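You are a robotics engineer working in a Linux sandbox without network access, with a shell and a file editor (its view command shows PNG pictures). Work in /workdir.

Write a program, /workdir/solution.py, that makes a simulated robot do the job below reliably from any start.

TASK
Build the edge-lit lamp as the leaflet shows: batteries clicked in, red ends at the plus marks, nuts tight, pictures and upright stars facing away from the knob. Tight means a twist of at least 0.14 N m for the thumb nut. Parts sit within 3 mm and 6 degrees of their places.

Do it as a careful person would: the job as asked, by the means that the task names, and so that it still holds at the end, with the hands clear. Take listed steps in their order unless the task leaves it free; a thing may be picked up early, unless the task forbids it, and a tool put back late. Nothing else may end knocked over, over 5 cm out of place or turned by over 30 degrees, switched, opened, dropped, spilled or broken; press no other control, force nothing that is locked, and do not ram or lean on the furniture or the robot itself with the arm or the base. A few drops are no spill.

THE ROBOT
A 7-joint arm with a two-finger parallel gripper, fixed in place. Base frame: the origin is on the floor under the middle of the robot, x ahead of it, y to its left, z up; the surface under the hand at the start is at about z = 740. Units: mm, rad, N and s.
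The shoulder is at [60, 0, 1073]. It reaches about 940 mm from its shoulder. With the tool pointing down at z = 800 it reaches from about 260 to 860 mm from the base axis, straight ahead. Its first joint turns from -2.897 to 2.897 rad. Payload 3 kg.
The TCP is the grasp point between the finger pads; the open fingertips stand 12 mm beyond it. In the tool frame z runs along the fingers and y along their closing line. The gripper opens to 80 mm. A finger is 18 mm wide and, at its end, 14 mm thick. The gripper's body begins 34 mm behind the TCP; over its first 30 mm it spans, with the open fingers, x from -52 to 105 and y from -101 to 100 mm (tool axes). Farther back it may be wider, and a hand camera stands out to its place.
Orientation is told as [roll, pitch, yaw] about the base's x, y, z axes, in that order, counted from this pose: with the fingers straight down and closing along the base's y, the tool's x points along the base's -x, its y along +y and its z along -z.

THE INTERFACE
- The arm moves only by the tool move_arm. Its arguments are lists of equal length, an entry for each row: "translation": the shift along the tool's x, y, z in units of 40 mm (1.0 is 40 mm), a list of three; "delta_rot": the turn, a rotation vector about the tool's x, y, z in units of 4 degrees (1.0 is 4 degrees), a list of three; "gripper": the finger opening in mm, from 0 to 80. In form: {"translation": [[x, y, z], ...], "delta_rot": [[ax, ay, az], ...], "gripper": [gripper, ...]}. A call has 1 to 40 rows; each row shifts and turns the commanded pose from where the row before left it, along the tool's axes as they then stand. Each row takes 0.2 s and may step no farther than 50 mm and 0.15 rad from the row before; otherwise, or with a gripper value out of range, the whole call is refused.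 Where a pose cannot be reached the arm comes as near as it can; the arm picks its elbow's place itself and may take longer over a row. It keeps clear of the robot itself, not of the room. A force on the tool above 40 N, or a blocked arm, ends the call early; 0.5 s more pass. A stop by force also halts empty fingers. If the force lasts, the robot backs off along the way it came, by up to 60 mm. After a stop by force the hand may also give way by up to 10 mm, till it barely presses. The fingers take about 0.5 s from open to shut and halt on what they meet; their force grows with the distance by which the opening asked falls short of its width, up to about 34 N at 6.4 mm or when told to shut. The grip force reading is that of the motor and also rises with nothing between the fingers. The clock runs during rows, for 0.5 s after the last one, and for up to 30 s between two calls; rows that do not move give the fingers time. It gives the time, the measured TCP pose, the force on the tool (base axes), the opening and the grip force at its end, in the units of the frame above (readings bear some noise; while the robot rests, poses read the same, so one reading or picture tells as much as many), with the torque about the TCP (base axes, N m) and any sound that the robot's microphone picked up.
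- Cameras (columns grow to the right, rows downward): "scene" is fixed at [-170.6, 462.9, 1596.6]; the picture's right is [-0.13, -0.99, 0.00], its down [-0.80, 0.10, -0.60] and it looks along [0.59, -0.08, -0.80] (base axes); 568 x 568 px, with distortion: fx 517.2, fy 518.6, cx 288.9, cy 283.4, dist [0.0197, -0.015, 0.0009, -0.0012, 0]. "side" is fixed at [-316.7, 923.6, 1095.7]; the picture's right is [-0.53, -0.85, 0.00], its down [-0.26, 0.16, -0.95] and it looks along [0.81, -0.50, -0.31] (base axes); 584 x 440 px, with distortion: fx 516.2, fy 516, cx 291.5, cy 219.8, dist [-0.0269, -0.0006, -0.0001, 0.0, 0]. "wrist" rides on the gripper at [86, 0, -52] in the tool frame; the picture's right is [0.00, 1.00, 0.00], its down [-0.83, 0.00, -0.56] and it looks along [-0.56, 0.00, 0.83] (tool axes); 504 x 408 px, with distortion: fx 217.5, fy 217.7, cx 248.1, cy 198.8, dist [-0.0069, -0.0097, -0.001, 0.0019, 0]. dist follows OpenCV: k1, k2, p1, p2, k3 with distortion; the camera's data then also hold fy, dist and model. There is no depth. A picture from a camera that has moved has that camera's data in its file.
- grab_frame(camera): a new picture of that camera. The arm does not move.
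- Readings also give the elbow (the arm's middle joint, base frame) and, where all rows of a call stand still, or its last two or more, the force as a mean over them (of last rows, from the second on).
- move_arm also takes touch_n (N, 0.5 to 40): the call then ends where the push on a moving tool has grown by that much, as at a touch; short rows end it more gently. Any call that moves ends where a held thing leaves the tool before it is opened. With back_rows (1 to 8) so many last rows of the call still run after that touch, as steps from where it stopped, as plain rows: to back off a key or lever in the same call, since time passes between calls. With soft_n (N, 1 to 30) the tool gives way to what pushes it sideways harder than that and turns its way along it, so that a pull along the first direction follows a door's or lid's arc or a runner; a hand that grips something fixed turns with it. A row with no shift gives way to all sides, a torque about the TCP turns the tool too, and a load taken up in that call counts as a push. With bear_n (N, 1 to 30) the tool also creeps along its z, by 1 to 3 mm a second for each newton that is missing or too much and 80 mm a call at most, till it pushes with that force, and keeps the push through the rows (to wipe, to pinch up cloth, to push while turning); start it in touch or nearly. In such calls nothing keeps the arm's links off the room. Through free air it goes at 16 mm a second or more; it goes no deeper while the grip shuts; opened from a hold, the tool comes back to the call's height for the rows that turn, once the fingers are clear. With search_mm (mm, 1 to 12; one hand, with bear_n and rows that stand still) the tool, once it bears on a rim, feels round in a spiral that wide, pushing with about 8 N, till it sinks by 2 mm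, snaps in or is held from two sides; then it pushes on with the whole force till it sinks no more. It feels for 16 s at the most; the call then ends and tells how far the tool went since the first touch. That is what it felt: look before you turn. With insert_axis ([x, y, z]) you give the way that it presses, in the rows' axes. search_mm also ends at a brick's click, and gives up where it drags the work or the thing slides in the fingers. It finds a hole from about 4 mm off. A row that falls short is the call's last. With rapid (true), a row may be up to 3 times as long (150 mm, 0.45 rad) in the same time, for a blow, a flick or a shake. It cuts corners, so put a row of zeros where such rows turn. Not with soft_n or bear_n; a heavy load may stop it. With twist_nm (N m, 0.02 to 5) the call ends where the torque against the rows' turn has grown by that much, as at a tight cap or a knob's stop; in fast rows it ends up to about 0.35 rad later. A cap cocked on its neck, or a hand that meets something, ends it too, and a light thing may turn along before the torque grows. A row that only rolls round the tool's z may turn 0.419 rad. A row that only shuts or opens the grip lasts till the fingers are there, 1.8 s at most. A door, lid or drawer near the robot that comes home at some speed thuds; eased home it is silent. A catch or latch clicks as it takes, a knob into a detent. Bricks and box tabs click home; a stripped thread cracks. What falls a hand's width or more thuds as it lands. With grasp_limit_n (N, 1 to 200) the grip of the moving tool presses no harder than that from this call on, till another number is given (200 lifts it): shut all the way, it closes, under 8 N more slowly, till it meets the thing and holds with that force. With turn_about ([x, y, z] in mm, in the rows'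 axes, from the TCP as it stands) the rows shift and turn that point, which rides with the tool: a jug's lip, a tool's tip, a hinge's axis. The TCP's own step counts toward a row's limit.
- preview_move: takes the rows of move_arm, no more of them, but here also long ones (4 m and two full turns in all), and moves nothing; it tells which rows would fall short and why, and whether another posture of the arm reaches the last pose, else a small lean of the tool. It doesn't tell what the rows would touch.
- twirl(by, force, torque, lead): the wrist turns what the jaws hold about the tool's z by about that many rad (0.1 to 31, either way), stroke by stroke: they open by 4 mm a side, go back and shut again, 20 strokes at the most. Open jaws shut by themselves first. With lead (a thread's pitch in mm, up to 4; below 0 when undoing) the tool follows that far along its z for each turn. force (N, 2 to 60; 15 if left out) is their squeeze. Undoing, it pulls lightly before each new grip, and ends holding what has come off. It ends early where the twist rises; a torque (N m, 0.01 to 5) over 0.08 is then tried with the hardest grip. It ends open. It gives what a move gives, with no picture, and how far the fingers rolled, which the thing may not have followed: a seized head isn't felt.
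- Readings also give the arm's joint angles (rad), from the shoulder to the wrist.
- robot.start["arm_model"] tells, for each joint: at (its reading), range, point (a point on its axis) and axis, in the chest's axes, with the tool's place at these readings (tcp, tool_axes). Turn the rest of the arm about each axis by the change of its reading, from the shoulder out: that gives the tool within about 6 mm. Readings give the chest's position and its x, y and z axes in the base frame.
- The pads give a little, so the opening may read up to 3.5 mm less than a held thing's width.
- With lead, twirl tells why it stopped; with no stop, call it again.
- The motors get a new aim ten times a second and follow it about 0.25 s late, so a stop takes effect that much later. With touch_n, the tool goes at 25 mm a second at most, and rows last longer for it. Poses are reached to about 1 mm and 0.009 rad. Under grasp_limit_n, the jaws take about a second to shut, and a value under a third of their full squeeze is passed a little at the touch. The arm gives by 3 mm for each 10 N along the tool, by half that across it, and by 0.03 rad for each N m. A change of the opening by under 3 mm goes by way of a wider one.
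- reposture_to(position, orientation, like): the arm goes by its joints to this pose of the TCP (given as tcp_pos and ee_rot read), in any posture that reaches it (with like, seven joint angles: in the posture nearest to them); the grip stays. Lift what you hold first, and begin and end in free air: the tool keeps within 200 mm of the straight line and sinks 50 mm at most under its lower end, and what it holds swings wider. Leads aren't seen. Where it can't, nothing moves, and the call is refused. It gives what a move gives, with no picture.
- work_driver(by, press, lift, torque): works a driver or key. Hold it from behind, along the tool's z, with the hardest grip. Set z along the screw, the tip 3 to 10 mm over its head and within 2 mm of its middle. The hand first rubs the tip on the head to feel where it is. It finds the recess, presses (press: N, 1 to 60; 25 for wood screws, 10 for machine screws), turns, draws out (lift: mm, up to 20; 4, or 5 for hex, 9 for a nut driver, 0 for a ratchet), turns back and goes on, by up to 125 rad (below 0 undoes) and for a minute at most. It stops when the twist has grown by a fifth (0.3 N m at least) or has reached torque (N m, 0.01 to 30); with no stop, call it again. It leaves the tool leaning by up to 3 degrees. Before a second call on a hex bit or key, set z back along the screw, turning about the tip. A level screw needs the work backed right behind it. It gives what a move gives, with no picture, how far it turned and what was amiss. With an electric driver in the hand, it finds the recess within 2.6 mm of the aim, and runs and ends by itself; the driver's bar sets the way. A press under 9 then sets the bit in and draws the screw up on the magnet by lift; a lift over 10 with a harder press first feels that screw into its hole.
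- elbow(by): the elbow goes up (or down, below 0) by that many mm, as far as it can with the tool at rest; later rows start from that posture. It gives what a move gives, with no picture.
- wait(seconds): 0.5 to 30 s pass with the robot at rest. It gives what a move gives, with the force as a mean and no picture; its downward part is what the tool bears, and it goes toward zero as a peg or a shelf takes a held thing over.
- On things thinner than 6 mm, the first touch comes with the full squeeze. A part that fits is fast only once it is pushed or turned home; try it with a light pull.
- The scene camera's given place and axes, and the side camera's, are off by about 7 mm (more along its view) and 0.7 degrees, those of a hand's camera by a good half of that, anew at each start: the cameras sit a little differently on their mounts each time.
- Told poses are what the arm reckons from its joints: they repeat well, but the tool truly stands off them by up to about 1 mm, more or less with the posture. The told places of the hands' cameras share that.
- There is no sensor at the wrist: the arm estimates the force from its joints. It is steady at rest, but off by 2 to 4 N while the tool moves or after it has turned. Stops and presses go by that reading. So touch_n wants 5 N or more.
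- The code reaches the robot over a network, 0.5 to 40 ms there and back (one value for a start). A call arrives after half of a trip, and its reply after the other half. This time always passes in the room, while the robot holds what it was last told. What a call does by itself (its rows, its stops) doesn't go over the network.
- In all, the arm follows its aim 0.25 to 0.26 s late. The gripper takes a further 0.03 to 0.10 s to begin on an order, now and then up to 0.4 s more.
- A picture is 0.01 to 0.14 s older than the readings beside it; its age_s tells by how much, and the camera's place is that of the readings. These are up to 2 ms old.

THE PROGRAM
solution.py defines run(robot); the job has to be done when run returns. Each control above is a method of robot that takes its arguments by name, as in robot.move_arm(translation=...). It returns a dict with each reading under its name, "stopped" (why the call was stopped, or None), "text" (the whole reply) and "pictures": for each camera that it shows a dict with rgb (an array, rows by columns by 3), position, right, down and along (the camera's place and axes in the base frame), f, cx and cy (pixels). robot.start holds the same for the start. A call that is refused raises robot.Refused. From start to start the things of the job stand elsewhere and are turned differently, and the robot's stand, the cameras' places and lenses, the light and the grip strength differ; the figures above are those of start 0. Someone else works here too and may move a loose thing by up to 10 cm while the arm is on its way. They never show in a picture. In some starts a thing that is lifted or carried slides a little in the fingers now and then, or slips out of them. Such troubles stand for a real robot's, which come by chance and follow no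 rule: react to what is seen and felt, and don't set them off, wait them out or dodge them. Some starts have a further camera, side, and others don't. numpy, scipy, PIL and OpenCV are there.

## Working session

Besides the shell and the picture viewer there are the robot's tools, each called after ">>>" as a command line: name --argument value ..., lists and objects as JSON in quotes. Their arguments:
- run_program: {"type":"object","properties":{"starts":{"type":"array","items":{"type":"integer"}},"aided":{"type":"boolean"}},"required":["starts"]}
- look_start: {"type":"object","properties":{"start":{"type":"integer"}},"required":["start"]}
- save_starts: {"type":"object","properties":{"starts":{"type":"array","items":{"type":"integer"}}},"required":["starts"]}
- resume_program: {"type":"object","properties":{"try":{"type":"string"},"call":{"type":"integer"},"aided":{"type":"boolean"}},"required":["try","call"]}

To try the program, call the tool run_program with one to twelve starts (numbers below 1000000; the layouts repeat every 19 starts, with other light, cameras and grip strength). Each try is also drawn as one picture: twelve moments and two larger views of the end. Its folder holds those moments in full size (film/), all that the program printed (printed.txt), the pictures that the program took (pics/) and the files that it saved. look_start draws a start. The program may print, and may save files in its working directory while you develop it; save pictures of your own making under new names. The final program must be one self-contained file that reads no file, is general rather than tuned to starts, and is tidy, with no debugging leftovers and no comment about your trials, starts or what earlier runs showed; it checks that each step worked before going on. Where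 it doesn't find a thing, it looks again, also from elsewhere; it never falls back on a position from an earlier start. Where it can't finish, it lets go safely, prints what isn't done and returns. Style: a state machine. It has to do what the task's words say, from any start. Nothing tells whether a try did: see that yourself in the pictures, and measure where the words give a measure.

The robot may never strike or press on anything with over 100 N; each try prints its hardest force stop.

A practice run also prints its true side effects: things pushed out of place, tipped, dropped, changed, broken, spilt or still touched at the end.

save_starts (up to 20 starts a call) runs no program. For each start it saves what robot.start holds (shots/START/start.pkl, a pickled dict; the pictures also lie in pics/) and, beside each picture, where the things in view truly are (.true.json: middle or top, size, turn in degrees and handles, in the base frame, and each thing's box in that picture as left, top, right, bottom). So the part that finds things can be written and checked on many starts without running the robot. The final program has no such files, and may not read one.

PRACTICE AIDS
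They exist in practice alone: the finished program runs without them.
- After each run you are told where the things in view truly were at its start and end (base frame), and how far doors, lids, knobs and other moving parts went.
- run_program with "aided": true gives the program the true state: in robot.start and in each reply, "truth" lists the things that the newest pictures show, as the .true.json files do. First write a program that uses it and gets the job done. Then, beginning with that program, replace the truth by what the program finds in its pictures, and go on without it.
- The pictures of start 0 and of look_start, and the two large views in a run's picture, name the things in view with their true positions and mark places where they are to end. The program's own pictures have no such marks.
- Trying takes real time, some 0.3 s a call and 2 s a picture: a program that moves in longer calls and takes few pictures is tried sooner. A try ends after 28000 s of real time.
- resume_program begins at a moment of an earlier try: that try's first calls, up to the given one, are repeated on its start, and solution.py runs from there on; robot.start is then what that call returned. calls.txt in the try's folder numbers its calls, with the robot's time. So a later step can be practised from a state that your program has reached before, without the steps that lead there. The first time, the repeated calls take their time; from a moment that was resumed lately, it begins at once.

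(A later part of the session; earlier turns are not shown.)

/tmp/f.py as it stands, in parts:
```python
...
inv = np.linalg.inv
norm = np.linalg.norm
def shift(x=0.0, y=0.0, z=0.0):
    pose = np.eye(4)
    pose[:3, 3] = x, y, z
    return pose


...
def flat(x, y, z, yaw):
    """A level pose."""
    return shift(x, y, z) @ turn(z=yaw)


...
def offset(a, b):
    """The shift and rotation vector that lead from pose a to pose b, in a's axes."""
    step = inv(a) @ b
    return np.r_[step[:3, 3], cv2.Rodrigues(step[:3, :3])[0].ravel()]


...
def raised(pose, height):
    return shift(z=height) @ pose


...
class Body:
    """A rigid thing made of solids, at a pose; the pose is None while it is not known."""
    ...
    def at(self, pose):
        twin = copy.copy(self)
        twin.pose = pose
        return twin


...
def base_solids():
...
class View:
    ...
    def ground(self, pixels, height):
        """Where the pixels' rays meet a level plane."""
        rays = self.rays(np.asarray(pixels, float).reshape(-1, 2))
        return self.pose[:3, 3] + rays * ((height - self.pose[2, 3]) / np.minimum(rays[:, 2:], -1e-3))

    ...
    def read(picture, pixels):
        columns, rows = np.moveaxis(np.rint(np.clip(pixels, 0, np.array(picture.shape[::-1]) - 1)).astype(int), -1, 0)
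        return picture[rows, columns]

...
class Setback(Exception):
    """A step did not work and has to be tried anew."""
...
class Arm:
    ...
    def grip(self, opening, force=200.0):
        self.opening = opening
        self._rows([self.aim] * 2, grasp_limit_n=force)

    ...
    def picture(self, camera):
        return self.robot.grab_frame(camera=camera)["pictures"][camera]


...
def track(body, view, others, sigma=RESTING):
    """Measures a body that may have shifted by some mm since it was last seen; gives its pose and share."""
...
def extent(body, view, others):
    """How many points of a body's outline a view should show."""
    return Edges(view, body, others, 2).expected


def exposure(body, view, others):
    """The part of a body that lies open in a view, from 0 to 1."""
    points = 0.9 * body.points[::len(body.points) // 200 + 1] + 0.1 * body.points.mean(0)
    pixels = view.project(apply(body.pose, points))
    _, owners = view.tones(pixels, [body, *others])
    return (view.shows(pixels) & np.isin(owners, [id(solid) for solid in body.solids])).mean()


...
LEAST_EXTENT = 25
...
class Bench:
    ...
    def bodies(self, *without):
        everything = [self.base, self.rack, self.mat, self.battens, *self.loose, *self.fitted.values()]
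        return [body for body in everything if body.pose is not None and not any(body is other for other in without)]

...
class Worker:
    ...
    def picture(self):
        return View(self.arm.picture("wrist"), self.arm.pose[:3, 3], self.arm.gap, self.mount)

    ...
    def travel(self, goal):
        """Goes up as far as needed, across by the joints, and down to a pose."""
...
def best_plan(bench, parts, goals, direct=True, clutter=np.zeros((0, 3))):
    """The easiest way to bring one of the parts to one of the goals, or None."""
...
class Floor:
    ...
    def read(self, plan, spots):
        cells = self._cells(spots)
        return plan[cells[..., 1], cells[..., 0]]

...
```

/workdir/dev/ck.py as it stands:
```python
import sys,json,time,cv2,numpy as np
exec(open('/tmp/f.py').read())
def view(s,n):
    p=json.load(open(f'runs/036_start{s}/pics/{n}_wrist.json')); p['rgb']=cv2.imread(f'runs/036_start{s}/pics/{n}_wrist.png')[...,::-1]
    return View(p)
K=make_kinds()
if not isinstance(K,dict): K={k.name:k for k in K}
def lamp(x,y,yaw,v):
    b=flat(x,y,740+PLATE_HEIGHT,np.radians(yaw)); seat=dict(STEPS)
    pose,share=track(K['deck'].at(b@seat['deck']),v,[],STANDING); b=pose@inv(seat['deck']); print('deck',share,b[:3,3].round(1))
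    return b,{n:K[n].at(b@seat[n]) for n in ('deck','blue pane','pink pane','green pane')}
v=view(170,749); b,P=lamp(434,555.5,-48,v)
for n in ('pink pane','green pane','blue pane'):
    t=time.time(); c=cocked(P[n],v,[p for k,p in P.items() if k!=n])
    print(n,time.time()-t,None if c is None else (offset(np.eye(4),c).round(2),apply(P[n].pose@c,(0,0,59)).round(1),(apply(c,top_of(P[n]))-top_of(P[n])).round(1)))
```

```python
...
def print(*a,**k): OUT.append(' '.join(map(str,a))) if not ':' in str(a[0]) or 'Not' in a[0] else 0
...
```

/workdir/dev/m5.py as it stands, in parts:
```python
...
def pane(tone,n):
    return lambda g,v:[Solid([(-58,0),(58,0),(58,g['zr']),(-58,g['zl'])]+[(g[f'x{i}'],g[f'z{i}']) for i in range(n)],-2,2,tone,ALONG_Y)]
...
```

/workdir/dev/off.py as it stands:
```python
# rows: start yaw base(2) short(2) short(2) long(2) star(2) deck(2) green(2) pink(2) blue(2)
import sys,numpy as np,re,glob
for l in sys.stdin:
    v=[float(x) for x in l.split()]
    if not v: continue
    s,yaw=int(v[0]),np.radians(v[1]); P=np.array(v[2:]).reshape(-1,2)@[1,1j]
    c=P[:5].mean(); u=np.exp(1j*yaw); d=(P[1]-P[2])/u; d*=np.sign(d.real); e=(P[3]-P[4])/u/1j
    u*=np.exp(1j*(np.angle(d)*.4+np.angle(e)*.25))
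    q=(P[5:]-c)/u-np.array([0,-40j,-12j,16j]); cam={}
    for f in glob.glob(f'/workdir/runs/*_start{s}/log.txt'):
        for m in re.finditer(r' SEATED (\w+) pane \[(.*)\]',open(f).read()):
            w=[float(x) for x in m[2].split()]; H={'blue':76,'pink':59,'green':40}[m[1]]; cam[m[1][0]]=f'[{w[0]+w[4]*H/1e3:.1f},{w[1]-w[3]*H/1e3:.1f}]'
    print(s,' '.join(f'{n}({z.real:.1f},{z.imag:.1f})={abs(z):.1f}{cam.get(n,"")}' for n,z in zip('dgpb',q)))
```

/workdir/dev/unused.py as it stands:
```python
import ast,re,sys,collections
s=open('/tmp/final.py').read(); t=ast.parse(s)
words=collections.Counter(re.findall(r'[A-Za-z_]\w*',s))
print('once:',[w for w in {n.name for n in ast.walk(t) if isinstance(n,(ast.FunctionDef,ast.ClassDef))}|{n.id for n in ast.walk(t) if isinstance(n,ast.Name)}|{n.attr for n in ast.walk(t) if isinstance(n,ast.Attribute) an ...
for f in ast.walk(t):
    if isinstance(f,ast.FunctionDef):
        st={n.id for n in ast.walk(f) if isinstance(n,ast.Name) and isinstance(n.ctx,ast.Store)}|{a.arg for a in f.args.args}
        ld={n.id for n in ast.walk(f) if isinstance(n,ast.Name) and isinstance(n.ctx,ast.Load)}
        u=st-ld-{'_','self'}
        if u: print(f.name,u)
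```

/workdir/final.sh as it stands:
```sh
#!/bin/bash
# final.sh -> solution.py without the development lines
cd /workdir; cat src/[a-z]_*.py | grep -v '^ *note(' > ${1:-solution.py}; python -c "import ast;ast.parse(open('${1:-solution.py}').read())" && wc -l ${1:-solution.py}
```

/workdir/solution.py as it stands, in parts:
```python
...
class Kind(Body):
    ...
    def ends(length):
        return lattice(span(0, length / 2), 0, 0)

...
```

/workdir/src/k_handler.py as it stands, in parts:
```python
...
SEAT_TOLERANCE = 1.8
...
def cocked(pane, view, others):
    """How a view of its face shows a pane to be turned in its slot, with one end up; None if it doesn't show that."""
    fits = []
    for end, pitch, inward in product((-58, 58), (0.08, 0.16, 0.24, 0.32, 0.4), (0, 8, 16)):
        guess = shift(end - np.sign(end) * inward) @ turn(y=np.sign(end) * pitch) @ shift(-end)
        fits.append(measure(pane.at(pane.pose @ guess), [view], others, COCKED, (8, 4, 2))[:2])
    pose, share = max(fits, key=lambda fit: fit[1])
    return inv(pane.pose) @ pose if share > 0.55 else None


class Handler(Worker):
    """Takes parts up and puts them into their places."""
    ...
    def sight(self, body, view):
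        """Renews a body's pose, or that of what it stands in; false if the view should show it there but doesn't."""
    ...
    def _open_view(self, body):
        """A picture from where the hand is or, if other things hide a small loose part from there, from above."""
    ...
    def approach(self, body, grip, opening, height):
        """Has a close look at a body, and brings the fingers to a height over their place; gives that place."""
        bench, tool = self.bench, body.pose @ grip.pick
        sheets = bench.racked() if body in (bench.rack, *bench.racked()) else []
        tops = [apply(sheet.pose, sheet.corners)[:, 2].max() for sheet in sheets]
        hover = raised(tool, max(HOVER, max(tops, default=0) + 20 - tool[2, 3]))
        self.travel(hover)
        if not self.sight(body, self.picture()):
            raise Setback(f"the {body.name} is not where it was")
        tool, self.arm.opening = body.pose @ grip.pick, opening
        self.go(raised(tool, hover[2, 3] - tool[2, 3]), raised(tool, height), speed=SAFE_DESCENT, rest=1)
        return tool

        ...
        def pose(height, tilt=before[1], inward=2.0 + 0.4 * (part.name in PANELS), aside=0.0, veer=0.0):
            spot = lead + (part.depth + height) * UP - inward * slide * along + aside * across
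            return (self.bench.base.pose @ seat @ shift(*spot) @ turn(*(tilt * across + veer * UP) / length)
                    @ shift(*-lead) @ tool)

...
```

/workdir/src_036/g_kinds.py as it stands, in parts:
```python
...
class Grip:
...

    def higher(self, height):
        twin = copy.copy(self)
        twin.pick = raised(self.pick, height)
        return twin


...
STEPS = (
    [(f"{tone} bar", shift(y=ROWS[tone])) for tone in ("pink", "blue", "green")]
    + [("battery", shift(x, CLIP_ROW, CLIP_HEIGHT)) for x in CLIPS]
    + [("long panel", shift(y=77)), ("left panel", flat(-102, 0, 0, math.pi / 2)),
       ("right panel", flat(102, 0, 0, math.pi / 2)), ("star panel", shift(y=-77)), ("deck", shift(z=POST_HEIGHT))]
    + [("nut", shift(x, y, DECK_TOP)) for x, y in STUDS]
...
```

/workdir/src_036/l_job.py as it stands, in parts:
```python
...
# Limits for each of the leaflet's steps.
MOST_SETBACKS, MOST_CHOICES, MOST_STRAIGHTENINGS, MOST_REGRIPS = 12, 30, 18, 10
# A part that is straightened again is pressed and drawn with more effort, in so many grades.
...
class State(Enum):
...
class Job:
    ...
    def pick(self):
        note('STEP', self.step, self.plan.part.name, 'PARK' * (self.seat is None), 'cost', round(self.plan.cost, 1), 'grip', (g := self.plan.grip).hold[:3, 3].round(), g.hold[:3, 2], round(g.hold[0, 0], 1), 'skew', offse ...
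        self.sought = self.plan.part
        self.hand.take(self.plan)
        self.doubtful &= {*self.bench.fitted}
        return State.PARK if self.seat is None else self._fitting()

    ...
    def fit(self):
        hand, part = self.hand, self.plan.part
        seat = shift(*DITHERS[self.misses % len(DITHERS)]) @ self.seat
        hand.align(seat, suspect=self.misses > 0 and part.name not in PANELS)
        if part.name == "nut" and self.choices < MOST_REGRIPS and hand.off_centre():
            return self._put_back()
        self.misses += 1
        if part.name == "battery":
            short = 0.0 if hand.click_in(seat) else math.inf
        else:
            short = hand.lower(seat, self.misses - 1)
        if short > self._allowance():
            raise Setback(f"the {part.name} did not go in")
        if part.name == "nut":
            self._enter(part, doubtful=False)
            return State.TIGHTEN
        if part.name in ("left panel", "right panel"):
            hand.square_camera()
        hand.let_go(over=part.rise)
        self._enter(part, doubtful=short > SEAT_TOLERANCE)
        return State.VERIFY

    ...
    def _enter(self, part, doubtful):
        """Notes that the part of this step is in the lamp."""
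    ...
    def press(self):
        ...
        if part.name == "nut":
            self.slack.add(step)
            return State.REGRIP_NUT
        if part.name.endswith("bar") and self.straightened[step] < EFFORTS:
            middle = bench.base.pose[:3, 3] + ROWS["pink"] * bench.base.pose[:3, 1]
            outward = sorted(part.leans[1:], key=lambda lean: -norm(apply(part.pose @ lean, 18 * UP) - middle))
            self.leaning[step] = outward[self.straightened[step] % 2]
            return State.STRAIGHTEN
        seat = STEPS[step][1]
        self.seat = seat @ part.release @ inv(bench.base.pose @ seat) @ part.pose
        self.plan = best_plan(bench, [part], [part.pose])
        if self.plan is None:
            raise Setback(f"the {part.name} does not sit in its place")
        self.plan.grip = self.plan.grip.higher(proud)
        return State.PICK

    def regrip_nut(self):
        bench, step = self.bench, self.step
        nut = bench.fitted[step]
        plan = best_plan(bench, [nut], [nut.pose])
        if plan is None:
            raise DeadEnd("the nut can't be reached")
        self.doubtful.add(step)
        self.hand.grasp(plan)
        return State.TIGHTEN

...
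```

```bash
cd /workdir && python - <<'E'
def sub(f,a,b):
    s=open(f).read(); assert s.count(a)==1,(f,a,s.count(a)); open(f,'w').write(s.replace(a,b))
H='src/k_handler.py'; J='src/l_job.py'; G='src/g_kinds.py'
sub(H,'''        if not self.sight(body, self.picture()):
            raise Setback(f"the {body.name} is not where it was")
''','''        if not self.sight(body, self._open_view(body)):
            raise Setback(f"the {body.name} is not where it was")
        if norm((self.arm.pose - hover)[:3, 3]) > 20:
            self.travel(hover)
''')
sub(H,'''    return inv(pane.pose) @ pose if share > 0.55 else None
''','''    stance, shown = inv(pane.pose) @ pose, extent(pane.at(pose), view, others) > 3 * LEAST_EXTENT
    return stance if shown and share > 0.55 and abs(offset(np.eye(4), stance)[4]) > 0.05 else None
''')
sub(G,'''    def higher(self, height):
        twin = copy.copy(self)
        twin.pick = raised(self.pick, height)
''','''    def moved(self, stance):
        """The same hold on a part that stands off its pose."""
        twin = copy.copy(self)
        twin.pick = stance @ self.pick
''')
s=open(J).read(); i=s.index('        seat = STEPS[step][1]\n        self.seat = seat @ part.release'); j=s.index('    def regrip_nut')
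print(s[i:j])
s=s[:i]+'''        self._plan_refit(part, proud)
        return State.PICK

    def _plan_refit(self, part, proud):
        """Plans to take a part that stands proud as it stands, and to fit it anew."""
        bench, seat, seated = self.bench, STEPS[self.step][1], part.pose
        stance = cocked(part, self.hand.picture(), bench.bodies(part)) if part.name.endswith("pane") else None
        self.seat = seat @ part.release @ inv(bench.base.pose @ seat) @ seated
        part.pose = seated if stance is None else seated @ stance
        self.plan, part.pose = best_plan(bench, [part], [seated]), seated
        if self.plan is None:
            raise Setback(f"the {part.name} does not sit in its place")
        self.plan.grip = self.plan.grip.moved(shift(z=proud) if stance is None else stance)

'''+s[j:]
open(J,'w').write(s)
sub(J,'''        self._enter(part, doubtful=short > SEAT_TOLERANCE)
''','''        # A miss can have turned a pane between the fingers, which doesn't show from above.
        self._enter(part, doubtful=short > SEAT_TOLERANCE or part.name.endswith("pane") and self.misses > 1)
''')
sub(J,'= 12, 30, 18, 10','= 18, 30, 18, 10')
E
cat >> dev/ck.py <<'E'
from types import SimpleNamespace as N
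v=view(155,599); b,P=lamp(428,557,-24,v); P={'deck':P['deck'],'base':Body('base',base_solids()).at(b) if 'base_solids' in globals() else P['deck']}
nut=K['nut'].at(flat(*v.ground(np.array([247.,159.]),752)[0][:2],740,0)); print(nut.pose[:3,3])
for n in (583,586,591,594,599,603):
    v=view(155,n); print(n,exposure(nut,v,list(P.values())),exposure(nut,v,[]),track(nut,v,list(P.values()))[1])
h=Handler.__new__(Handler); h.bench=N(loose=[nut],bodies=lambda *a:list(P.values())); h.picture=lambda:view(155,586)
h.view_of=lambda p,s,d:(print('overhead',p,s,d),view(155,599))[1]
h._open_view(nut); print('deck:'); h._open_view(P['deck'])
print(K['pink pane'].grips[0].moved(shift(z=3)).pick[:3,3], bool(nut.look))
E
./final.sh /tmp/f.py && timeout 100 python dev/ck.py; awk 'length>120' /tmp/f.py; diff /tmp/final.py /tmp/f.py | grep -c '^[<>]'; sed -n '601,608p;1296,1318p' /tmp/f.py
```

```text
        seat = STEPS[step][1]
        self.seat = seat @ part.release @ inv(bench.base.pose @ seat) @ part.pose
        self.plan = best_plan(bench, [part], [part.pose])
        if self.plan is None:
            raise Setback(f"the {part.name} does not sit in its place")
        self.plan.grip = self.plan.grip.higher(proud)
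        return State.PICK


2465 /tmp/f.py
deck 0.49849397590361444 [434.6 546.2 750.7]
pink pane 1.0963547229766846 (array([-26.34,   0.19,  16.73,  -0.03,   0.29,  -0.  ]), array([421. , 546.9, 835.5]), array([6.3, 4. , 5. ]))
green pane 0.7851078510284424 None
blue pane 0.896254301071167 None
deck 0.5359877488514548 [432.1 557.1 750.3]
[285.70054455 497.52371633 740.        ]
583 1.0 1.0 0.4583333333333333
586 0.01694915254237288 1.0 0.3157894736842105
591 1.0 1.0 0.8
594 0.0 1.0 0.3157894736842105
599 1.0 1.0 0.6666666666666666
603 0.8813559322033898 1.0 0.896551724137931
overhead [285.70054455 497.52371633 740.        ] 0.0 220.0
deck:
[-13.21453861   0.          83.74417578] True
53
    def _read(self, reply, aim=None):
        roll, pitch, yaw = reply["ee_rot"]
        self.pose = shift(*reply["tcp_pos"]) @ turn(z=yaw) @ turn(y=pitch) @ turn(x=roll) @ FINGERS_DOWN
        self.gap, self.joints = reply["finger_gap"], np.array(reply["joint angles"])
        self.stopped, self.heard = reply["stopped"], str(reply.get("heard"))
        self.aim = self.pose if aim is None or self.stopped else aim
        return not self.stopped


    def travel(self, goal):
        """Goes up as far as needed, across by the joints, and down to a pose."""
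        cloud, ways = self.bench.cloud(), []
        for height in TRAVEL_HEIGHTS:
            out, back = self._aloft(self.arm.aim, height), self._aloft(goal, height)
            start, end = self.chain.solve(out[1]), self.chain.solve(back[1])
            if end is not None:
                room = self._way_room(self.arm.joints if start is None else start, end, cloud)
                ways.append((min(room, 14), -height, out, back, end))
                if room >= 14:
                    break
        if not ways:
            raise Setback("a place is out of reach")
        _, _, out, back, end = max(ways, key=lambda way: way[:2])
        out = [pose for pose, before in zip(out, [self.arm.aim, *out]) if norm((pose - before)[:3, 3]) > 2]
        if out:
            self.go(*out)
        self.arm.swing(back[1], end)
        self._check()
        if norm((back[0] - back[1])[:3, 3]) > 2:
            self.go(back[0], speed=80)
        self.go(goal, rest=1, speed=SAFE_DESCENT)
```

```bash
cd /workdir && cat > dev/ck2.py <<'E'
src=open('dev/ck.py').read()
exec(src[:src.index('v=view(170')])
for s,n,px in ((155,583,(247,159)),(155,591,(248,159)),(155,599,(247,159)),(163,622,(248,161)),(163,625,(247,270))):
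    v=view(s,n); g=v.ground(np.array(px,float),751)[0]
    out=[]
    for dx,dy in ((0,0),(2,0),(-2,1),(0,-2),(3,3)):
        nut=K['nut'].at(flat(g[0]+dx,g[1]+dy,740,0)); p,sh=track(nut,v,[]); out.append((round(float(sh),2),(p[:2,3]-g[:2]).round(1).tolist()))
    print(s,n,round(v.pose[2,3]-740),out)
E
timeout 60 python dev/ck2.py; ./final.sh && cmp solution.py /tmp/f.py && cp solution.py /tmp/final.py && cp solution.py dev/final_037.py && python dev/unused.py
```

```text
155 583 264 [(0.5, [0.7, -1.1]), (0.46, [0.3, -1.5]), (0.46, [0.4, -1.0]), (0.54, [0.6, -1.0]), (0.38, [0.6, -0.4])]
155 591 264 [(0.76, [-0.1, -1.0]), (0.72, [-0.1, -1.0]), (0.76, [-0.1, -1.0]), (0.76, [-0.1, -1.0]), (0.72, [-0.1, -1.0])]
155 599 264 [(0.67, [0.3, 0.2]), (0.62, [0.3, 0.2]), (0.62, [0.6, 0.3]), (0.71, [0.0, 0.4]), (0.61, [0.1, 0.7])]
163 622 264 [(0.77, [0.6, -0.6]), (0.81, [0.8, -0.4]), (0.85, [0.8, -0.4]), (0.85, [0.7, -0.4]), (0.81, [0.7, -0.4])]
163 625 160 [(0.59, [0.3, 1.3]), (0.53, [0.2, 1.4]), (0.56, [0.3, 1.3]), (0.53, [0.3, 1.3]), (0.56, [0.3, 1.3])]
2465 solution.py
once: ['pull_rack', 'verify', 'straighten', 'choose', 'give_up', 'property', 'park', 'recover', 'regrip_nut', 'pull_deck', 'iter', 'place_base', 'reversed', 'return_rack', 'survey', 'super', 'finish', 'Exception', 'right_part']
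```

>>> run_program --starts '[174,182,189,160,161,165,167,169,172,175]'

```text
start 174: the program ran to its end; ended at 1878 s after 751 calls; force stops 0; side effects: none; picture: runs/037_start174/film.png
truly, at the start (base frame, mm): lamp base middle [495.0, 646.0, 769.0], turned 47.0 degrees; green light bar middle [264.0, 688.0, 749.0], turned 136.0 degrees; pink light bar middle [111.0, 689.0, 749.0], turned 150.0 degrees; blue light bar middle [196.0, 549.0, 749.0], turned -50.0 degrees; short panel middle [565.0, 260.0, 763.0], turned -40.0 degrees; short panel middle [593.0, 294.0, 763.0], turned -40.0 degrees; long panel middle [621.0, 327.0, 763.0], turned -40.0 degrees; star panel middle [650.0, 361.0, 763.0], turned -40.0 degrees; green pane middle [678.0, 395.0, 786.0], turned -40.0 degrees; pink pane middle [706.0, 428.0, 805.0], turned -40.0 degrees; blue pane middle [735.0, 462.0, 822.0], turned -40.0 degrees; slotted deck middle [294.0, 829.0, 773.0], turned -49.0 degrees; battery middle [199.0, 677.0, 747.0], turned -27.0 degrees; battery middle [584.0, 490.0, 747.0], turned 145.0 degrees; battery middle [598.0, 546.0, 747.0], turned -175.0 degrees; thumb nut middle [251.0, 634.0, 747.0], turned 52.0 degrees
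truly, at the end (base frame, mm): lamp base middle [429.0, 563.0, 769.0], turned -24.0 degrees; green light bar middle [413.0, 526.0, 760.0], turned 156.0 degrees; pink light bar middle [424.0, 551.0, 760.0], turned -24.0 degrees; blue light bar middle [435.0, 577.0, 760.0], turned 156.0 degrees; short panel middle [336.0, 604.0, 768.0], turned 66.0 degrees; short panel middle [522.0, 521.0, 768.0], turned 66.0 degrees; long panel middle [460.0, 633.0, 768.0], turned 156.0 degrees; star panel middle [398.0, 493.0, 768.0], turned -24.0 degrees; green pane middle [413.0, 525.0, 803.0], turned -24.0 degrees; pink pane middle [425.0, 551.0, 822.0], turned -24.0 degrees; blue pane middle [435.0, 577.0, 839.0], turned -24.0 degrees; slotted deck middle [429.0, 562.0, 798.0], turned -24.0 degrees; battery middle [396.0, 630.0, 762.0], turned -24.0 degrees; battery middle [448.0, 607.0, 762.0], turned -23.0 degrees; battery middle [500.0, 584.0, 762.0], turned -23.0 degrees; thumb nut middle [492.0, 450.0, 797.0], turned 13.0 degrees
PICK: the fingers met something on the way down to the battery
The lamp is built.

start 182: the program ran to its end; ended at 1611 s after 551 calls; force stops 1, the hardest at 40 N; side effects: none; picture: runs/037_start182/film.png
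truly, at the start (base frame, mm): lamp base middle [503.0, 480.0, 769.0], turned -48.0 degrees; green light bar middle [190.0, 586.0, 749.0], turned -49.0 degrees; pink light bar middle [244.0, 593.0, 749.0], turned -36.0 degrees; blue light bar middle [138.0, 552.0, 749.0], turned -58.0 degrees; short panel middle [539.0, 187.0, 763.0], turned -51.0 degrees; short panel middle [573.0, 215.0, 763.0], turned -51.0 degrees; long panel middle [607.0, 243.0, 763.0], turned -51.0 degrees; star panel middle [641.0, 271.0, 763.0], turned -51.0 degrees; green pane middle [675.0, 299.0, 786.0], turned -51.0 degrees; pink pane middle [709.0, 327.0, 805.0], turned -51.0 degrees; blue pane middle [743.0, 354.0, 822.0], turned -51.0 degrees; slotted deck middle [307.0, 716.0, 773.0], turned -42.0 degrees; battery middle [448.0, 208.0, 747.0], turned 26.0 degrees; battery middle [331.0, 425.0, 747.0], turned -5.0 degrees; battery middle [611.0, 376.0, 747.0], turned 78.0 degrees; thumb nut middle [311.0, 525.0, 747.0], turned 171.0 degrees
truly, at the end (base frame, mm): lamp base middle [480.0, 503.0, 769.0], turned -36.0 degrees; green light bar middle [457.0, 471.0, 760.0], turned -36.0 degrees; pink light bar middle [474.0, 493.0, 760.0], turned 144.0 degrees; blue light bar middle [490.0, 516.0, 760.0], turned 144.0 degrees; short panel middle [398.0, 563.0, 768.0], turned 54.0 degrees; short panel middle [563.0, 443.0, 768.0], turned 54.0 degrees; long panel middle [526.0, 565.0, 768.0], turned -36.0 degrees; star panel middle [436.0, 441.0, 768.0], turned -36.0 degrees; green pane middle [458.0, 470.0, 803.0], turned -36.0 degrees; pink pane middle [474.0, 494.0, 822.0], turned -36.0 degrees; blue pane middle [491.0, 516.0, 839.0], turned -36.0 degrees; slotted deck middle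 [481.0, 503.0, 798.0], turned -36.0 degrees; battery middle [462.0, 576.0, 762.0], turned -36.0 degrees; battery middle [508.0, 542.0, 762.0], turned -36.0 degrees; battery middle [554.0, 509.0, 762.0], turned -36.0 degrees; thumb nut middle [351.0, 501.0, 797.0], turned 114.0 degrees
PICK: the battery is not where it was
The lamp is built.

start 189: the program ran to its end; ended at 1831 s after 727 calls; force stops 0; side effects: none; picture: runs/037_start189/film.png
truly, at the start (base frame, mm): lamp base middle [575.0, 587.0, 769.0], turned -58.0 degrees; green light bar middle [209.0, 690.0, 749.0], turned -152.0 degrees; pink light bar middle [274.0, 621.0, 749.0], turned -178.0 degrees; blue light bar middle [453.0, 710.0, 749.0], turned 45.0 degrees; short panel middle [576.0, 252.0, 763.0], turned -46.0 degrees; short panel middle [608.0, 283.0, 763.0], turned -46.0 degrees; long panel middle [639.0, 313.0, 763.0], turned -46.0 degrees; star panel middle [671.0, 344.0, 763.0], turned -46.0 degrees; green pane middle [703.0, 375.0, 786.0], turned -46.0 degrees; pink pane middle [734.0, 406.0, 805.0], turned -46.0 degrees; blue pane middle [766.0, 436.0, 822.0], turned -46.0 degrees; slotted deck middle [340.0, 801.0, 773.0], turned -45.0 degrees; battery middle [429.0, 389.0, 747.0], turned -42.0 degrees; battery middle [415.0, 487.0, 747.0], turned 135.0 degrees; battery middle [253.0, 536.0, 747.0], turned 141.0 degrees; thumb nut middle [314.0, 542.0, 747.0], turned -37.0 degrees
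truly, at the end (base frame, mm): lamp base middle [427.0, 554.0, 769.0], turned -48.0 degrees; green light bar middle [397.0, 528.0, 760.0], turned -48.0 degrees; pink light bar middle [417.0, 546.0, 760.0], turned 132.0 degrees; blue light bar middle [438.0, 565.0, 760.0], turned -48.0 degrees; short panel middle [359.0, 630.0, 768.0], turned 42.0 degrees; short panel middle [495.0, 478.0, 768.0], turned 42.0 degrees; long panel middle [484.0, 605.0, 768.0], turned -48.0 degrees; star panel middle [369.0, 503.0, 768.0], turned -48.0 degrees; green pane middle [397.0, 526.0, 803.0], turned -48.0 degrees; pink pane middle [419.0, 545.0, 822.0], turned -48.0 degrees; blue pane middle [437.0, 563.0, 839.0], turned -48.0 degrees; slotted deck middle [427.0, 554.0, 798.0], turned -48.0 degrees; battery middle [500.0, 544.0, 762.0], turned -48.0 degrees; battery middle [424.0, 629.0, 762.0], turned -48.0 degrees; battery middle [462.0, 587.0, 762.0], turned -48.0 degrees; thumb nut middle [416.0, 683.0, 797.0], turned -70.0 degrees
FIT: the nut slipped out of the fingers
The lamp is built.

start 160: the program ran to its end; ended at 1652 s after 593 calls; force stops 1, the hardest at 40 N; side effects: none; picture: runs/037_start160/film.png
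truly, at the start (base frame, mm): lamp base middle [528.0, 546.0, 769.0], turned -49.0 degrees; green light bar middle [222.0, 622.0, 749.0], turned -20.0 degrees; pink light bar middle [388.0, 627.0, 749.0], turned -137.0 degrees; blue light bar middle [155.0, 529.0, 749.0], turned -56.0 degrees; short panel middle [549.0, 209.0, 763.0], turned -48.0 degrees; short panel middle [581.0, 239.0, 763.0], turned -48.0 degrees; long panel middle [614.0, 268.0, 763.0], turned -48.0 degrees; star panel middle [646.0, 298.0, 763.0], turned -48.0 degrees; green pane middle [679.0, 328.0, 786.0], turned -48.0 degrees; pink pane middle [711.0, 357.0, 805.0], turned -48.0 degrees; blue pane middle [744.0, 387.0, 822.0], turned -48.0 degrees; slotted deck middle [324.0, 782.0, 773.0], turned -53.0 degrees; battery middle [365.0, 345.0, 747.0], turned -168.0 degrees; battery middle [437.0, 292.0, 752.0], turned 144.0 degrees; battery middle [392.0, 402.0, 747.0], turned 124.0 degrees; thumb nut middle [351.0, 472.0, 747.0], turned -116.0 degrees
truly, at the end (base frame, mm): lamp base middle [477.0, 544.0, 769.0], turned -36.0 degrees; green light bar middle [453.0, 511.0, 760.0], turned -36.0 degrees; pink light bar middle [469.0, 534.0, 760.0], turned 144.0 degrees; blue light bar middle [486.0, 557.0, 760.0], turned 144.0 degrees; short panel middle [394.0, 603.0, 768.0], turned 54.0 degrees; short panel middle [559.0, 484.0, 768.0], turned 54.0 degrees; long panel middle [522.0, 606.0, 768.0], turned -36.0 degrees; star panel middle [432.0, 482.0, 768.0], turned -36.0 degrees; green pane middle [453.0, 511.0, 803.0], turned -36.0 degrees; pink pane middle [469.0, 534.0, 822.0], turned -36.0 degrees; blue pane middle [486.0, 557.0, 839.0], turned -36.0 degrees; slotted deck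 middle [477.0, 543.0, 798.0], turned -36.0 degrees; battery middle [458.0, 617.0, 762.0], turned -36.0 degrees; battery middle [550.0, 550.0, 762.0], turned -36.0 degrees; battery middle [504.0, 583.0, 762.0], turned -36.0 degrees; thumb nut middle [514.0, 420.0, 797.0], turned -168.0 degrees
The lamp is built.

start 161: the program ran to its end; ended at 1475 s after 488 calls; force stops 1, the hardest at 40 N; side effects: none; picture: runs/037_start161/film.png
truly, at the start (base frame, mm): lamp base middle [549.0, 487.0, 769.0], turned -41.0 degrees; green light bar middle [295.0, 557.0, 749.0], turned -72.0 degrees; pink light bar middle [100.0, 552.0, 749.0], turned 133.0 degrees; blue light bar middle [175.0, 596.0, 749.0], turned -171.0 degrees; short panel middle [633.0, 179.0, 763.0], turned -40.0 degrees; short panel middle [661.0, 213.0, 763.0], turned -40.0 degrees; long panel middle [689.0, 246.0, 763.0], turned -40.0 degrees; star panel middle [718.0, 280.0, 763.0], turned -40.0 degrees; green pane middle [746.0, 314.0, 786.0], turned -40.0 degrees; pink pane middle [774.0, 347.0, 805.0], turned -40.0 degrees; blue pane middle [803.0, 381.0, 822.0], turned -40.0 degrees; slotted deck middle [352.0, 724.0, 773.0], turned -55.0 degrees; battery middle [393.0, 439.0, 747.0], turned 130.0 degrees; battery middle [498.0, 243.0, 747.0], turned 24.0 degrees; battery middle [369.0, 316.0, 747.0], turned -150.0 degrees; thumb nut middle [207.0, 455.0, 747.0], turned 24.0 degrees
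truly, at the end (base frame, mm): lamp base middle [519.0, 503.0, 769.0], turned -40.0 degrees; green light bar middle [494.0, 472.0, 760.0], turned -40.0 degrees; pink light bar middle [511.0, 494.0, 760.0], turned -39.0 degrees; blue light bar middle [529.0, 515.0, 760.0], turned 141.0 degrees; short panel middle [441.0, 568.0, 768.0], turned 50.0 degrees; short panel middle [598.0, 438.0, 768.0], turned 51.0 degrees; long panel middle [568.0, 562.0, 768.0], turned -40.0 degrees; star panel middle [470.0, 443.0, 768.0], turned -39.0 degrees; green pane middle [494.0, 472.0, 803.0], turned -39.0 degrees; pink pane middle [511.0, 494.0, 822.0], turned -39.0 degrees; blue pane middle [529.0, 515.0, 839.0], turned -39.0 degrees; slotted deck middle [519.0, 503.0, 798.0], turned -39.0 degrees; battery middle [549.0, 540.0, 762.0], turned -39.0 degrees; battery middle [505.0, 577.0, 762.0], turned -40.0 degrees; battery middle [593.0, 504.0, 762.0], turned -39.0 degrees; thumb nut middle [490.0, 629.0, 797.0], turned -47.0 degrees
The lamp is built.

start 165: the program ran to its end; ended at 1819 s after 669 calls; force stops 0; side effects: none; picture: runs/037_start165/film.png
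truly, at the start (base frame, mm): lamp base middle [559.0, 559.0, 769.0], turned 124.0 degrees; green light bar middle [208.0, 640.0, 749.0], turned -38.0 degrees; pink light bar middle [290.0, 652.0, 749.0], turned -40.0 degrees; blue light bar middle [214.0, 545.0, 749.0], turned -27.0 degrees; short panel middle [649.0, 284.0, 763.0], turned -45.0 degrees; short panel middle [679.0, 316.0, 763.0], turned -45.0 degrees; long panel middle [710.0, 347.0, 763.0], turned -45.0 degrees; star panel middle [741.0, 378.0, 763.0], turned -45.0 degrees; green pane middle [772.0, 410.0, 786.0], turned -45.0 degrees; pink pane middle [803.0, 441.0, 805.0], turned -45.0 degrees; blue pane middle [834.0, 472.0, 822.0], turned -45.0 degrees; slotted deck middle [352.0, 759.0, 773.0], turned -47.0 degrees; battery middle [371.0, 385.0, 747.0], turned 138.0 degrees; battery middle [341.0, 549.0, 747.0], turned 53.0 degrees; battery middle [549.0, 266.0, 747.0], turned 13.0 degrees; thumb nut middle [327.0, 477.0, 747.0], turned -14.0 degrees
truly, at the end (base frame, mm): lamp base middle [531.0, 503.0, 769.0], turned 131.0 degrees; green light bar middle [561.0, 530.0, 760.0], turned 131.0 degrees; pink light bar middle [540.0, 511.0, 760.0], turned -49.0 degrees; blue light bar middle [519.0, 493.0, 760.0], turned -49.0 degrees; short panel middle [599.0, 427.0, 768.0], turned -139.0 degrees; short panel middle [464.0, 580.0, 768.0], turned -139.0 degrees; long panel middle [473.0, 453.0, 768.0], turned -49.0 degrees; star panel middle [589.0, 555.0, 768.0], turned 131.0 degrees; green pane middle [562.0, 529.0, 803.0], turned 131.0 degrees; pink pane middle [539.0, 511.0, 822.0], turned 131.0 degrees; blue pane middle [520.0, 492.0, 839.0], turned 131.0 degrees; slotted deck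 middle [532.0, 503.0, 798.0], turned 131.0 degrees; battery middle [534.0, 428.0, 762.0], turned 132.0 degrees; battery middle [496.0, 471.0, 762.0], turned 132.0 degrees; battery middle [458.0, 514.0, 762.0], turned 132.0 degrees; thumb nut middle [541.0, 375.0, 797.0], turned 84.0 degrees
PICK: the battery is not where it was
FIT: the deck did not go in
FIT: the deck did not go in
FIT: the deck did not go in
PICK: the blue pane is not where it was
PICK: the blue pane is not where it was
The lamp is built.

start 167: the program ran to its end; ended at 1743 s after 688 calls; force stops 1, the hardest at 40 N; side effects: none; picture: runs/037_start167/film.png
truly, at the start (base frame, mm): lamp base middle [557.0, 616.0, 769.0], turned -36.0 degrees; green light bar middle [179.0, 672.0, 749.0], turned 154.0 degrees; pink light bar middle [247.0, 545.0, 749.0], turned -124.0 degrees; blue light bar middle [159.0, 600.0, 749.0], turned -29.0 degrees; short panel middle [535.0, 306.0, 763.0], turned -57.0 degrees; short panel middle [572.0, 329.0, 763.0], turned -57.0 degrees; long panel middle [609.0, 353.0, 763.0], turned -57.0 degrees; star panel middle [646.0, 377.0, 763.0], turned -57.0 degrees; green pane middle [683.0, 400.0, 786.0], turned -57.0 degrees; pink pane middle [720.0, 424.0, 805.0], turned -57.0 degrees; blue pane middle [757.0, 448.0, 822.0], turned -57.0 degrees; slotted deck middle [303.0, 833.0, 773.0], turned -57.0 degrees; battery middle [420.0, 532.0, 747.0], turned -77.0 degrees; battery middle [333.0, 413.0, 747.0], turned -14.0 degrees; battery middle [437.0, 294.0, 747.0], turned -91.0 degrees; thumb nut middle [315.0, 601.0, 747.0], turned -130.0 degrees
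truly, at the end (base frame, mm): lamp base middle [455.0, 541.0, 769.0], turned -37.0 degrees; green light bar middle [430.0, 509.0, 760.0], turned 143.0 degrees; pink light bar middle [447.0, 531.0, 760.0], turned 143.0 degrees; blue light bar middle [464.0, 554.0, 760.0], turned 143.0 degrees; short panel middle [373.0, 603.0, 768.0], turned 53.0 degrees; short panel middle [535.0, 480.0, 768.0], turned 53.0 degrees; long panel middle [501.0, 602.0, 768.0], turned -37.0 degrees; star panel middle [409.0, 480.0, 768.0], turned -37.0 degrees; green pane middle [429.0, 510.0, 803.0], turned -38.0 degrees; pink pane middle [446.0, 532.0, 822.0], turned -37.0 degrees; blue pane middle [464.0, 554.0, 839.0], turned -37.0 degrees; slotted deck middle [454.0, 541.0, 798.0], turned -37.0 degrees; battery middle [483.0, 580.0, 762.0], turned -37.0 degrees; battery middle [438.0, 614.0, 762.0], turned -38.0 degrees; battery middle [529.0, 545.0, 762.0], turned -37.0 degrees; thumb nut middle [326.0, 542.0, 797.0], turned 166.0 degrees
PICK: the blue bar is not where it was
PICK: the nut is not where it was
PICK: the nut is not where it was
The lamp is built.

start 169: the program ran to its end; ended at 1798 s after 689 calls; force stops 0; side effects: none; picture: runs/037_start169/film.png
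truly, at the start (base frame, mm): lamp base middle [628.0, 491.0, 769.0], turned -147.0 degrees; green light bar middle [252.0, 562.0, 749.0], turned -59.0 degrees; pink light bar middle [309.0, 581.0, 749.0], turned -38.0 degrees; blue light bar middle [327.0, 478.0, 749.0], turned -136.0 degrees; short panel middle [703.0, 192.0, 763.0], turned -32.0 degrees; short panel middle [727.0, 229.0, 763.0], turned -32.0 degrees; long panel middle [750.0, 266.0, 763.0], turned -32.0 degrees; star panel middle [774.0, 303.0, 763.0], turned -32.0 degrees; green pane middle [798.0, 340.0, 786.0], turned -32.0 degrees; pink pane middle [821.0, 377.0, 805.0], turned -32.0 degrees; blue pane middle [845.0, 414.0, 822.0], turned -32.0 degrees; slotted deck middle [387.0, 688.0, 773.0], turned -41.0 degrees; battery middle [428.0, 442.0, 747.0], turned 89.0 degrees; battery middle [548.0, 351.0, 752.0], turned -49.0 degrees; battery middle [579.0, 214.0, 747.0], turned 112.0 degrees; thumb nut middle [372.0, 458.0, 747.0], turned 47.0 degrees
truly, at the end (base frame, mm): lamp base middle [510.0, 463.0, 769.0], turned -56.0 degrees; green light bar middle [477.0, 441.0, 760.0], turned -56.0 degrees; pink light bar middle [500.0, 456.0, 760.0], turned 124.0 degrees; blue light bar middle [523.0, 472.0, 760.0], turned 124.0 degrees; short panel middle [453.0, 548.0, 768.0], turned 34.0 degrees; short panel middle [566.0, 378.0, 768.0], turned 34.0 degrees; long panel middle [574.0, 506.0, 768.0], turned 124.0 degrees; star panel middle [446.0, 420.0, 768.0], turned -56.0 degrees; green pane middle [478.0, 441.0, 803.0], turned -56.0 degrees; pink pane middle [500.0, 458.0, 822.0], turned -56.0 degrees; blue pane middle [522.0, 471.0, 839.0], turned -56.0 degrees; slotted deck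 middle [510.0, 464.0, 798.0], turned -56.0 degrees; battery middle [581.0, 443.0, 762.0], turned -56.0 degrees; battery middle [518.0, 538.0, 762.0], turned -57.0 degrees; battery middle [549.0, 491.0, 762.0], turned -56.0 degrees; thumb nut middle [502.0, 334.0, 797.0], turned -34.0 degrees
PICK: the battery is not where it was
PICK: the fingers met something on the way down to the blue bar
PICK: the fingers met something on the way down to the blue bar
PICK: the fingers met something on the way down to the blue bar
The lamp is built.

start 172: the program ran to its end; ended at 1555 s after 553 calls; force stops 1, the hardest at 40 N; side effects: none; picture: runs/037_start172/film.png
truly, at the start (base frame, mm): lamp base middle [606.0, 522.0, 769.0], turned -58.0 degrees; green light bar middle [273.0, 570.0, 749.0], turned -47.0 degrees; pink light bar middle [313.0, 579.0, 749.0], turned 138.0 degrees; blue light bar middle [232.0, 549.0, 749.0], turned -55.0 degrees; short panel middle [679.0, 143.0, 763.0], turned -33.0 degrees; short panel middle [703.0, 179.0, 763.0], turned -33.0 degrees; long panel middle [727.0, 216.0, 763.0], turned -33.0 degrees; star panel middle [751.0, 253.0, 763.0], turned -33.0 degrees; green pane middle [776.0, 290.0, 786.0], turned -33.0 degrees; pink pane middle [800.0, 326.0, 805.0], turned -33.0 degrees; blue pane middle [824.0, 363.0, 822.0], turned -33.0 degrees; slotted deck middle [383.0, 706.0, 773.0], turned -45.0 degrees; battery middle [479.0, 447.0, 747.0], turned -33.0 degrees; battery middle [581.0, 238.0, 747.0], turned 68.0 degrees; battery middle [515.0, 385.0, 747.0], turned 100.0 degrees; thumb nut middle [395.0, 498.0, 747.0], turned -98.0 degrees
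truly, at the end (base frame, mm): lamp base middle [537.0, 497.0, 769.0], turned -41.0 degrees; green light bar middle [511.0, 467.0, 760.0], turned -41.0 degrees; pink light bar middle [529.0, 487.0, 760.0], turned -41.0 degrees; blue light bar middle [547.0, 508.0, 760.0], turned 139.0 degrees; short panel middle [461.0, 565.0, 768.0], turned 49.0 degrees; short panel middle [613.0, 429.0, 768.0], turned 49.0 degrees; long panel middle [588.0, 554.0, 768.0], turned -41.0 degrees; star panel middle [486.0, 439.0, 768.0], turned -41.0 degrees; green pane middle [511.0, 465.0, 803.0], turned -41.0 degrees; pink pane middle [527.0, 487.0, 822.0], turned -41.0 degrees; blue pane middle [546.0, 508.0, 839.0], turned -41.0 degrees; slotted deck middle [537.0, 497.0, 798.0], turned -41.0 degrees; battery middle [525.0, 571.0, 762.0], turned -42.0 degrees; battery middle [611.0, 496.0, 762.0], turned -42.0 degrees; battery middle [568.0, 533.0, 762.0], turned -42.0 degrees; thumb nut middle [408.0, 506.0, 797.0], turned -170.0 degrees
The lamp is built.

start 175: the program ran to its end; ended at 1870 s after 648 calls; force stops 0; side effects: none; picture: runs/037_start175/film.png
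truly, at the start (base frame, mm): lamp base middle [409.0, 551.0, 769.0], turned 137.0 degrees; green light bar middle [86.0, 622.0, 749.0], turned -35.0 degrees; pink light bar middle [120.0, 673.0, 749.0], turned -45.0 degrees; blue light bar middle [74.0, 562.0, 749.0], turned -45.0 degrees; short panel middle [526.0, 222.0, 763.0], turned -42.0 degrees; short panel middle [555.0, 255.0, 763.0], turned -42.0 degrees; long panel middle [585.0, 287.0, 763.0], turned -42.0 degrees; star panel middle [614.0, 320.0, 763.0], turned -42.0 degrees; green pane middle [644.0, 352.0, 786.0], turned -42.0 degrees; pink pane middle [674.0, 385.0, 805.0], turned -42.0 degrees; blue pane middle [703.0, 418.0, 822.0], turned -42.0 degrees; slotted deck middle [232.0, 752.0, 773.0], turned -34.0 degrees; battery middle [540.0, 456.0, 747.0], turned -167.0 degrees; battery middle [428.0, 217.0, 747.0], turned 140.0 degrees; battery middle [356.0, 236.0, 747.0], turned 173.0 degrees; thumb nut middle [212.0, 556.0, 747.0], turned -163.0 degrees
truly, at the end (base frame, mm): lamp base middle [408.0, 555.0, 769.0], turned 137.0 degrees; green light bar middle [435.0, 584.0, 760.0], turned 137.0 degrees; pink light bar middle [416.0, 563.0, 760.0], turned -43.0 degrees; blue light bar middle [397.0, 543.0, 760.0], turned -43.0 degrees; short panel middle [483.0, 486.0, 768.0], turned -133.0 degrees; short panel middle [333.0, 624.0, 768.0], turned -133.0 degrees; long panel middle [356.0, 498.0, 768.0], turned -43.0 degrees; star panel middle [460.0, 611.0, 768.0], turned 137.0 degrees; green pane middle [435.0, 584.0, 803.0], turned 137.0 degrees; pink pane middle [416.0, 564.0, 822.0], turned 137.0 degrees; blue pane middle [396.0, 541.0, 839.0], turned 137.0 degrees; slotted deck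 middle [408.0, 555.0, 798.0], turned 137.0 degrees; battery middle [334.0, 558.0, 762.0], turned 138.0 degrees; battery middle [376.0, 519.0, 762.0], turned 138.0 degrees; battery middle [418.0, 480.0, 762.0], turned 137.0 degrees; thumb nut middle [385.0, 682.0, 797.0], turned -54.0 degrees
The lamp is built.
```

```bash
cd /workdir && cmp solution.py dev/final_037.py && cmp solution.py runs/037_start174/solution.py && echo same && python dev/off.py <<EOF
174 -24 429 563 336 604 522 521 460 633 398 493 429 562 413 525 425 551 435 577
182 -36 480 503 398 563 563 443 526 565 436 441 481 503 458 470 474 494 491 516
189 -48 427 554 359 630 495 478 484 605 369 503 427 554 397 526 419 545 437 563
160 -36 477 544 394 603 559 484 522 606 432 482 477 543 453 511 469 534 486 557
161 -40 519 503 441 568 598 438 568 562 470 443 519 503 494 472 511 494 529 515
165 131 531 503 599 427 464 580 473 453 589 555 532 503 562 529 539 511 520 492
167 -37 455 541 373 603 535 480 501 602 409 480 454 541 429 510 446 532 464 554
169 -56 510 463 453 548 566 378 574 506 446 420 510 464 478 441 500 458 522 471
172 -41 537 497 461 565 613 429 588 554 486 439 537 497 511 465 527 487 546 508
175 137 408 555 483 486 333 624 356 498 460 611 408 555 435 584 416 564 396 541
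EOF
python - <<'E'
import cv2,numpy as np
ims=[]
for s in (174,182,189,160,161,165,167,169,172,175):
    im=cv2.imread(f'/workdir/runs/037_start{s}/film.png')[600:,713:1207].copy()
    ims.append(cv2.putText(im,str(s),(8,390),0,1,(0,0,255),2))
ims+= [np.zeros_like(ims[0])]*2
cv2.imwrite('/tmp/ends.png',np.vstack([np.hstack(ims[i:i+4]) for i in (0,4,8)]))
E
```

```text
same
174 d(0.3,-0.7)=0.8 g(0.8,-1.0)=1.3 p(1.1,-0.4)=1.2 b(-0.3,-0.6)=0.7
182 d(0.3,0.2)=0.4 g(1.1,0.0)=1.1 p(-0.0,0.8)=0.8 b(0.8,0.6)=1.0
189 d(0.1,0.1)=0.2 g(1.0,-0.9)=1.3 p(1.5,0.2)=1.5 b(0.1,-2.4)=2.4
160 d(0.6,-0.5)=0.8 g(-0.0,-0.5)=0.5 p(-0.6,-0.5)=0.8 b(-0.3,0.1)=0.3
161 d(-0.3,0.0)=0.3 g(0.3,0.2)=0.4 p(-0.7,-0.0)=0.7 b(-0.3,-0.4)=0.4
165 d(-1.0,-0.2)=1.0 g(-1.2,0.1)=1.2 p(0.4,1.3)=1.3 b(-1.3,0.1)=1.3
167 d(-0.4,-0.5)=0.6 g(-1.6,-0.3)=1.6 p(-1.3,-0.5)=1.4 b(-0.2,-0.1)=0.3
169 d(-0.7,0.7)=1.0 g(0.6,1.3)=1.5 p(-1.3,1.1)=1.7 b(0.1,-1.4)=1.4
172 d(-0.1,0.1)=0.2 g(1.6,-1.0)=1.9 p(-1.0,-2.0)=2.2 b(-0.7,-1.6)=1.8
175 d(0.1,-0.1)=0.2 g(-0.0,0.2)=0.2 p(0.4,-0.2)=0.4 b(-0.6,2.3)=2.3
```

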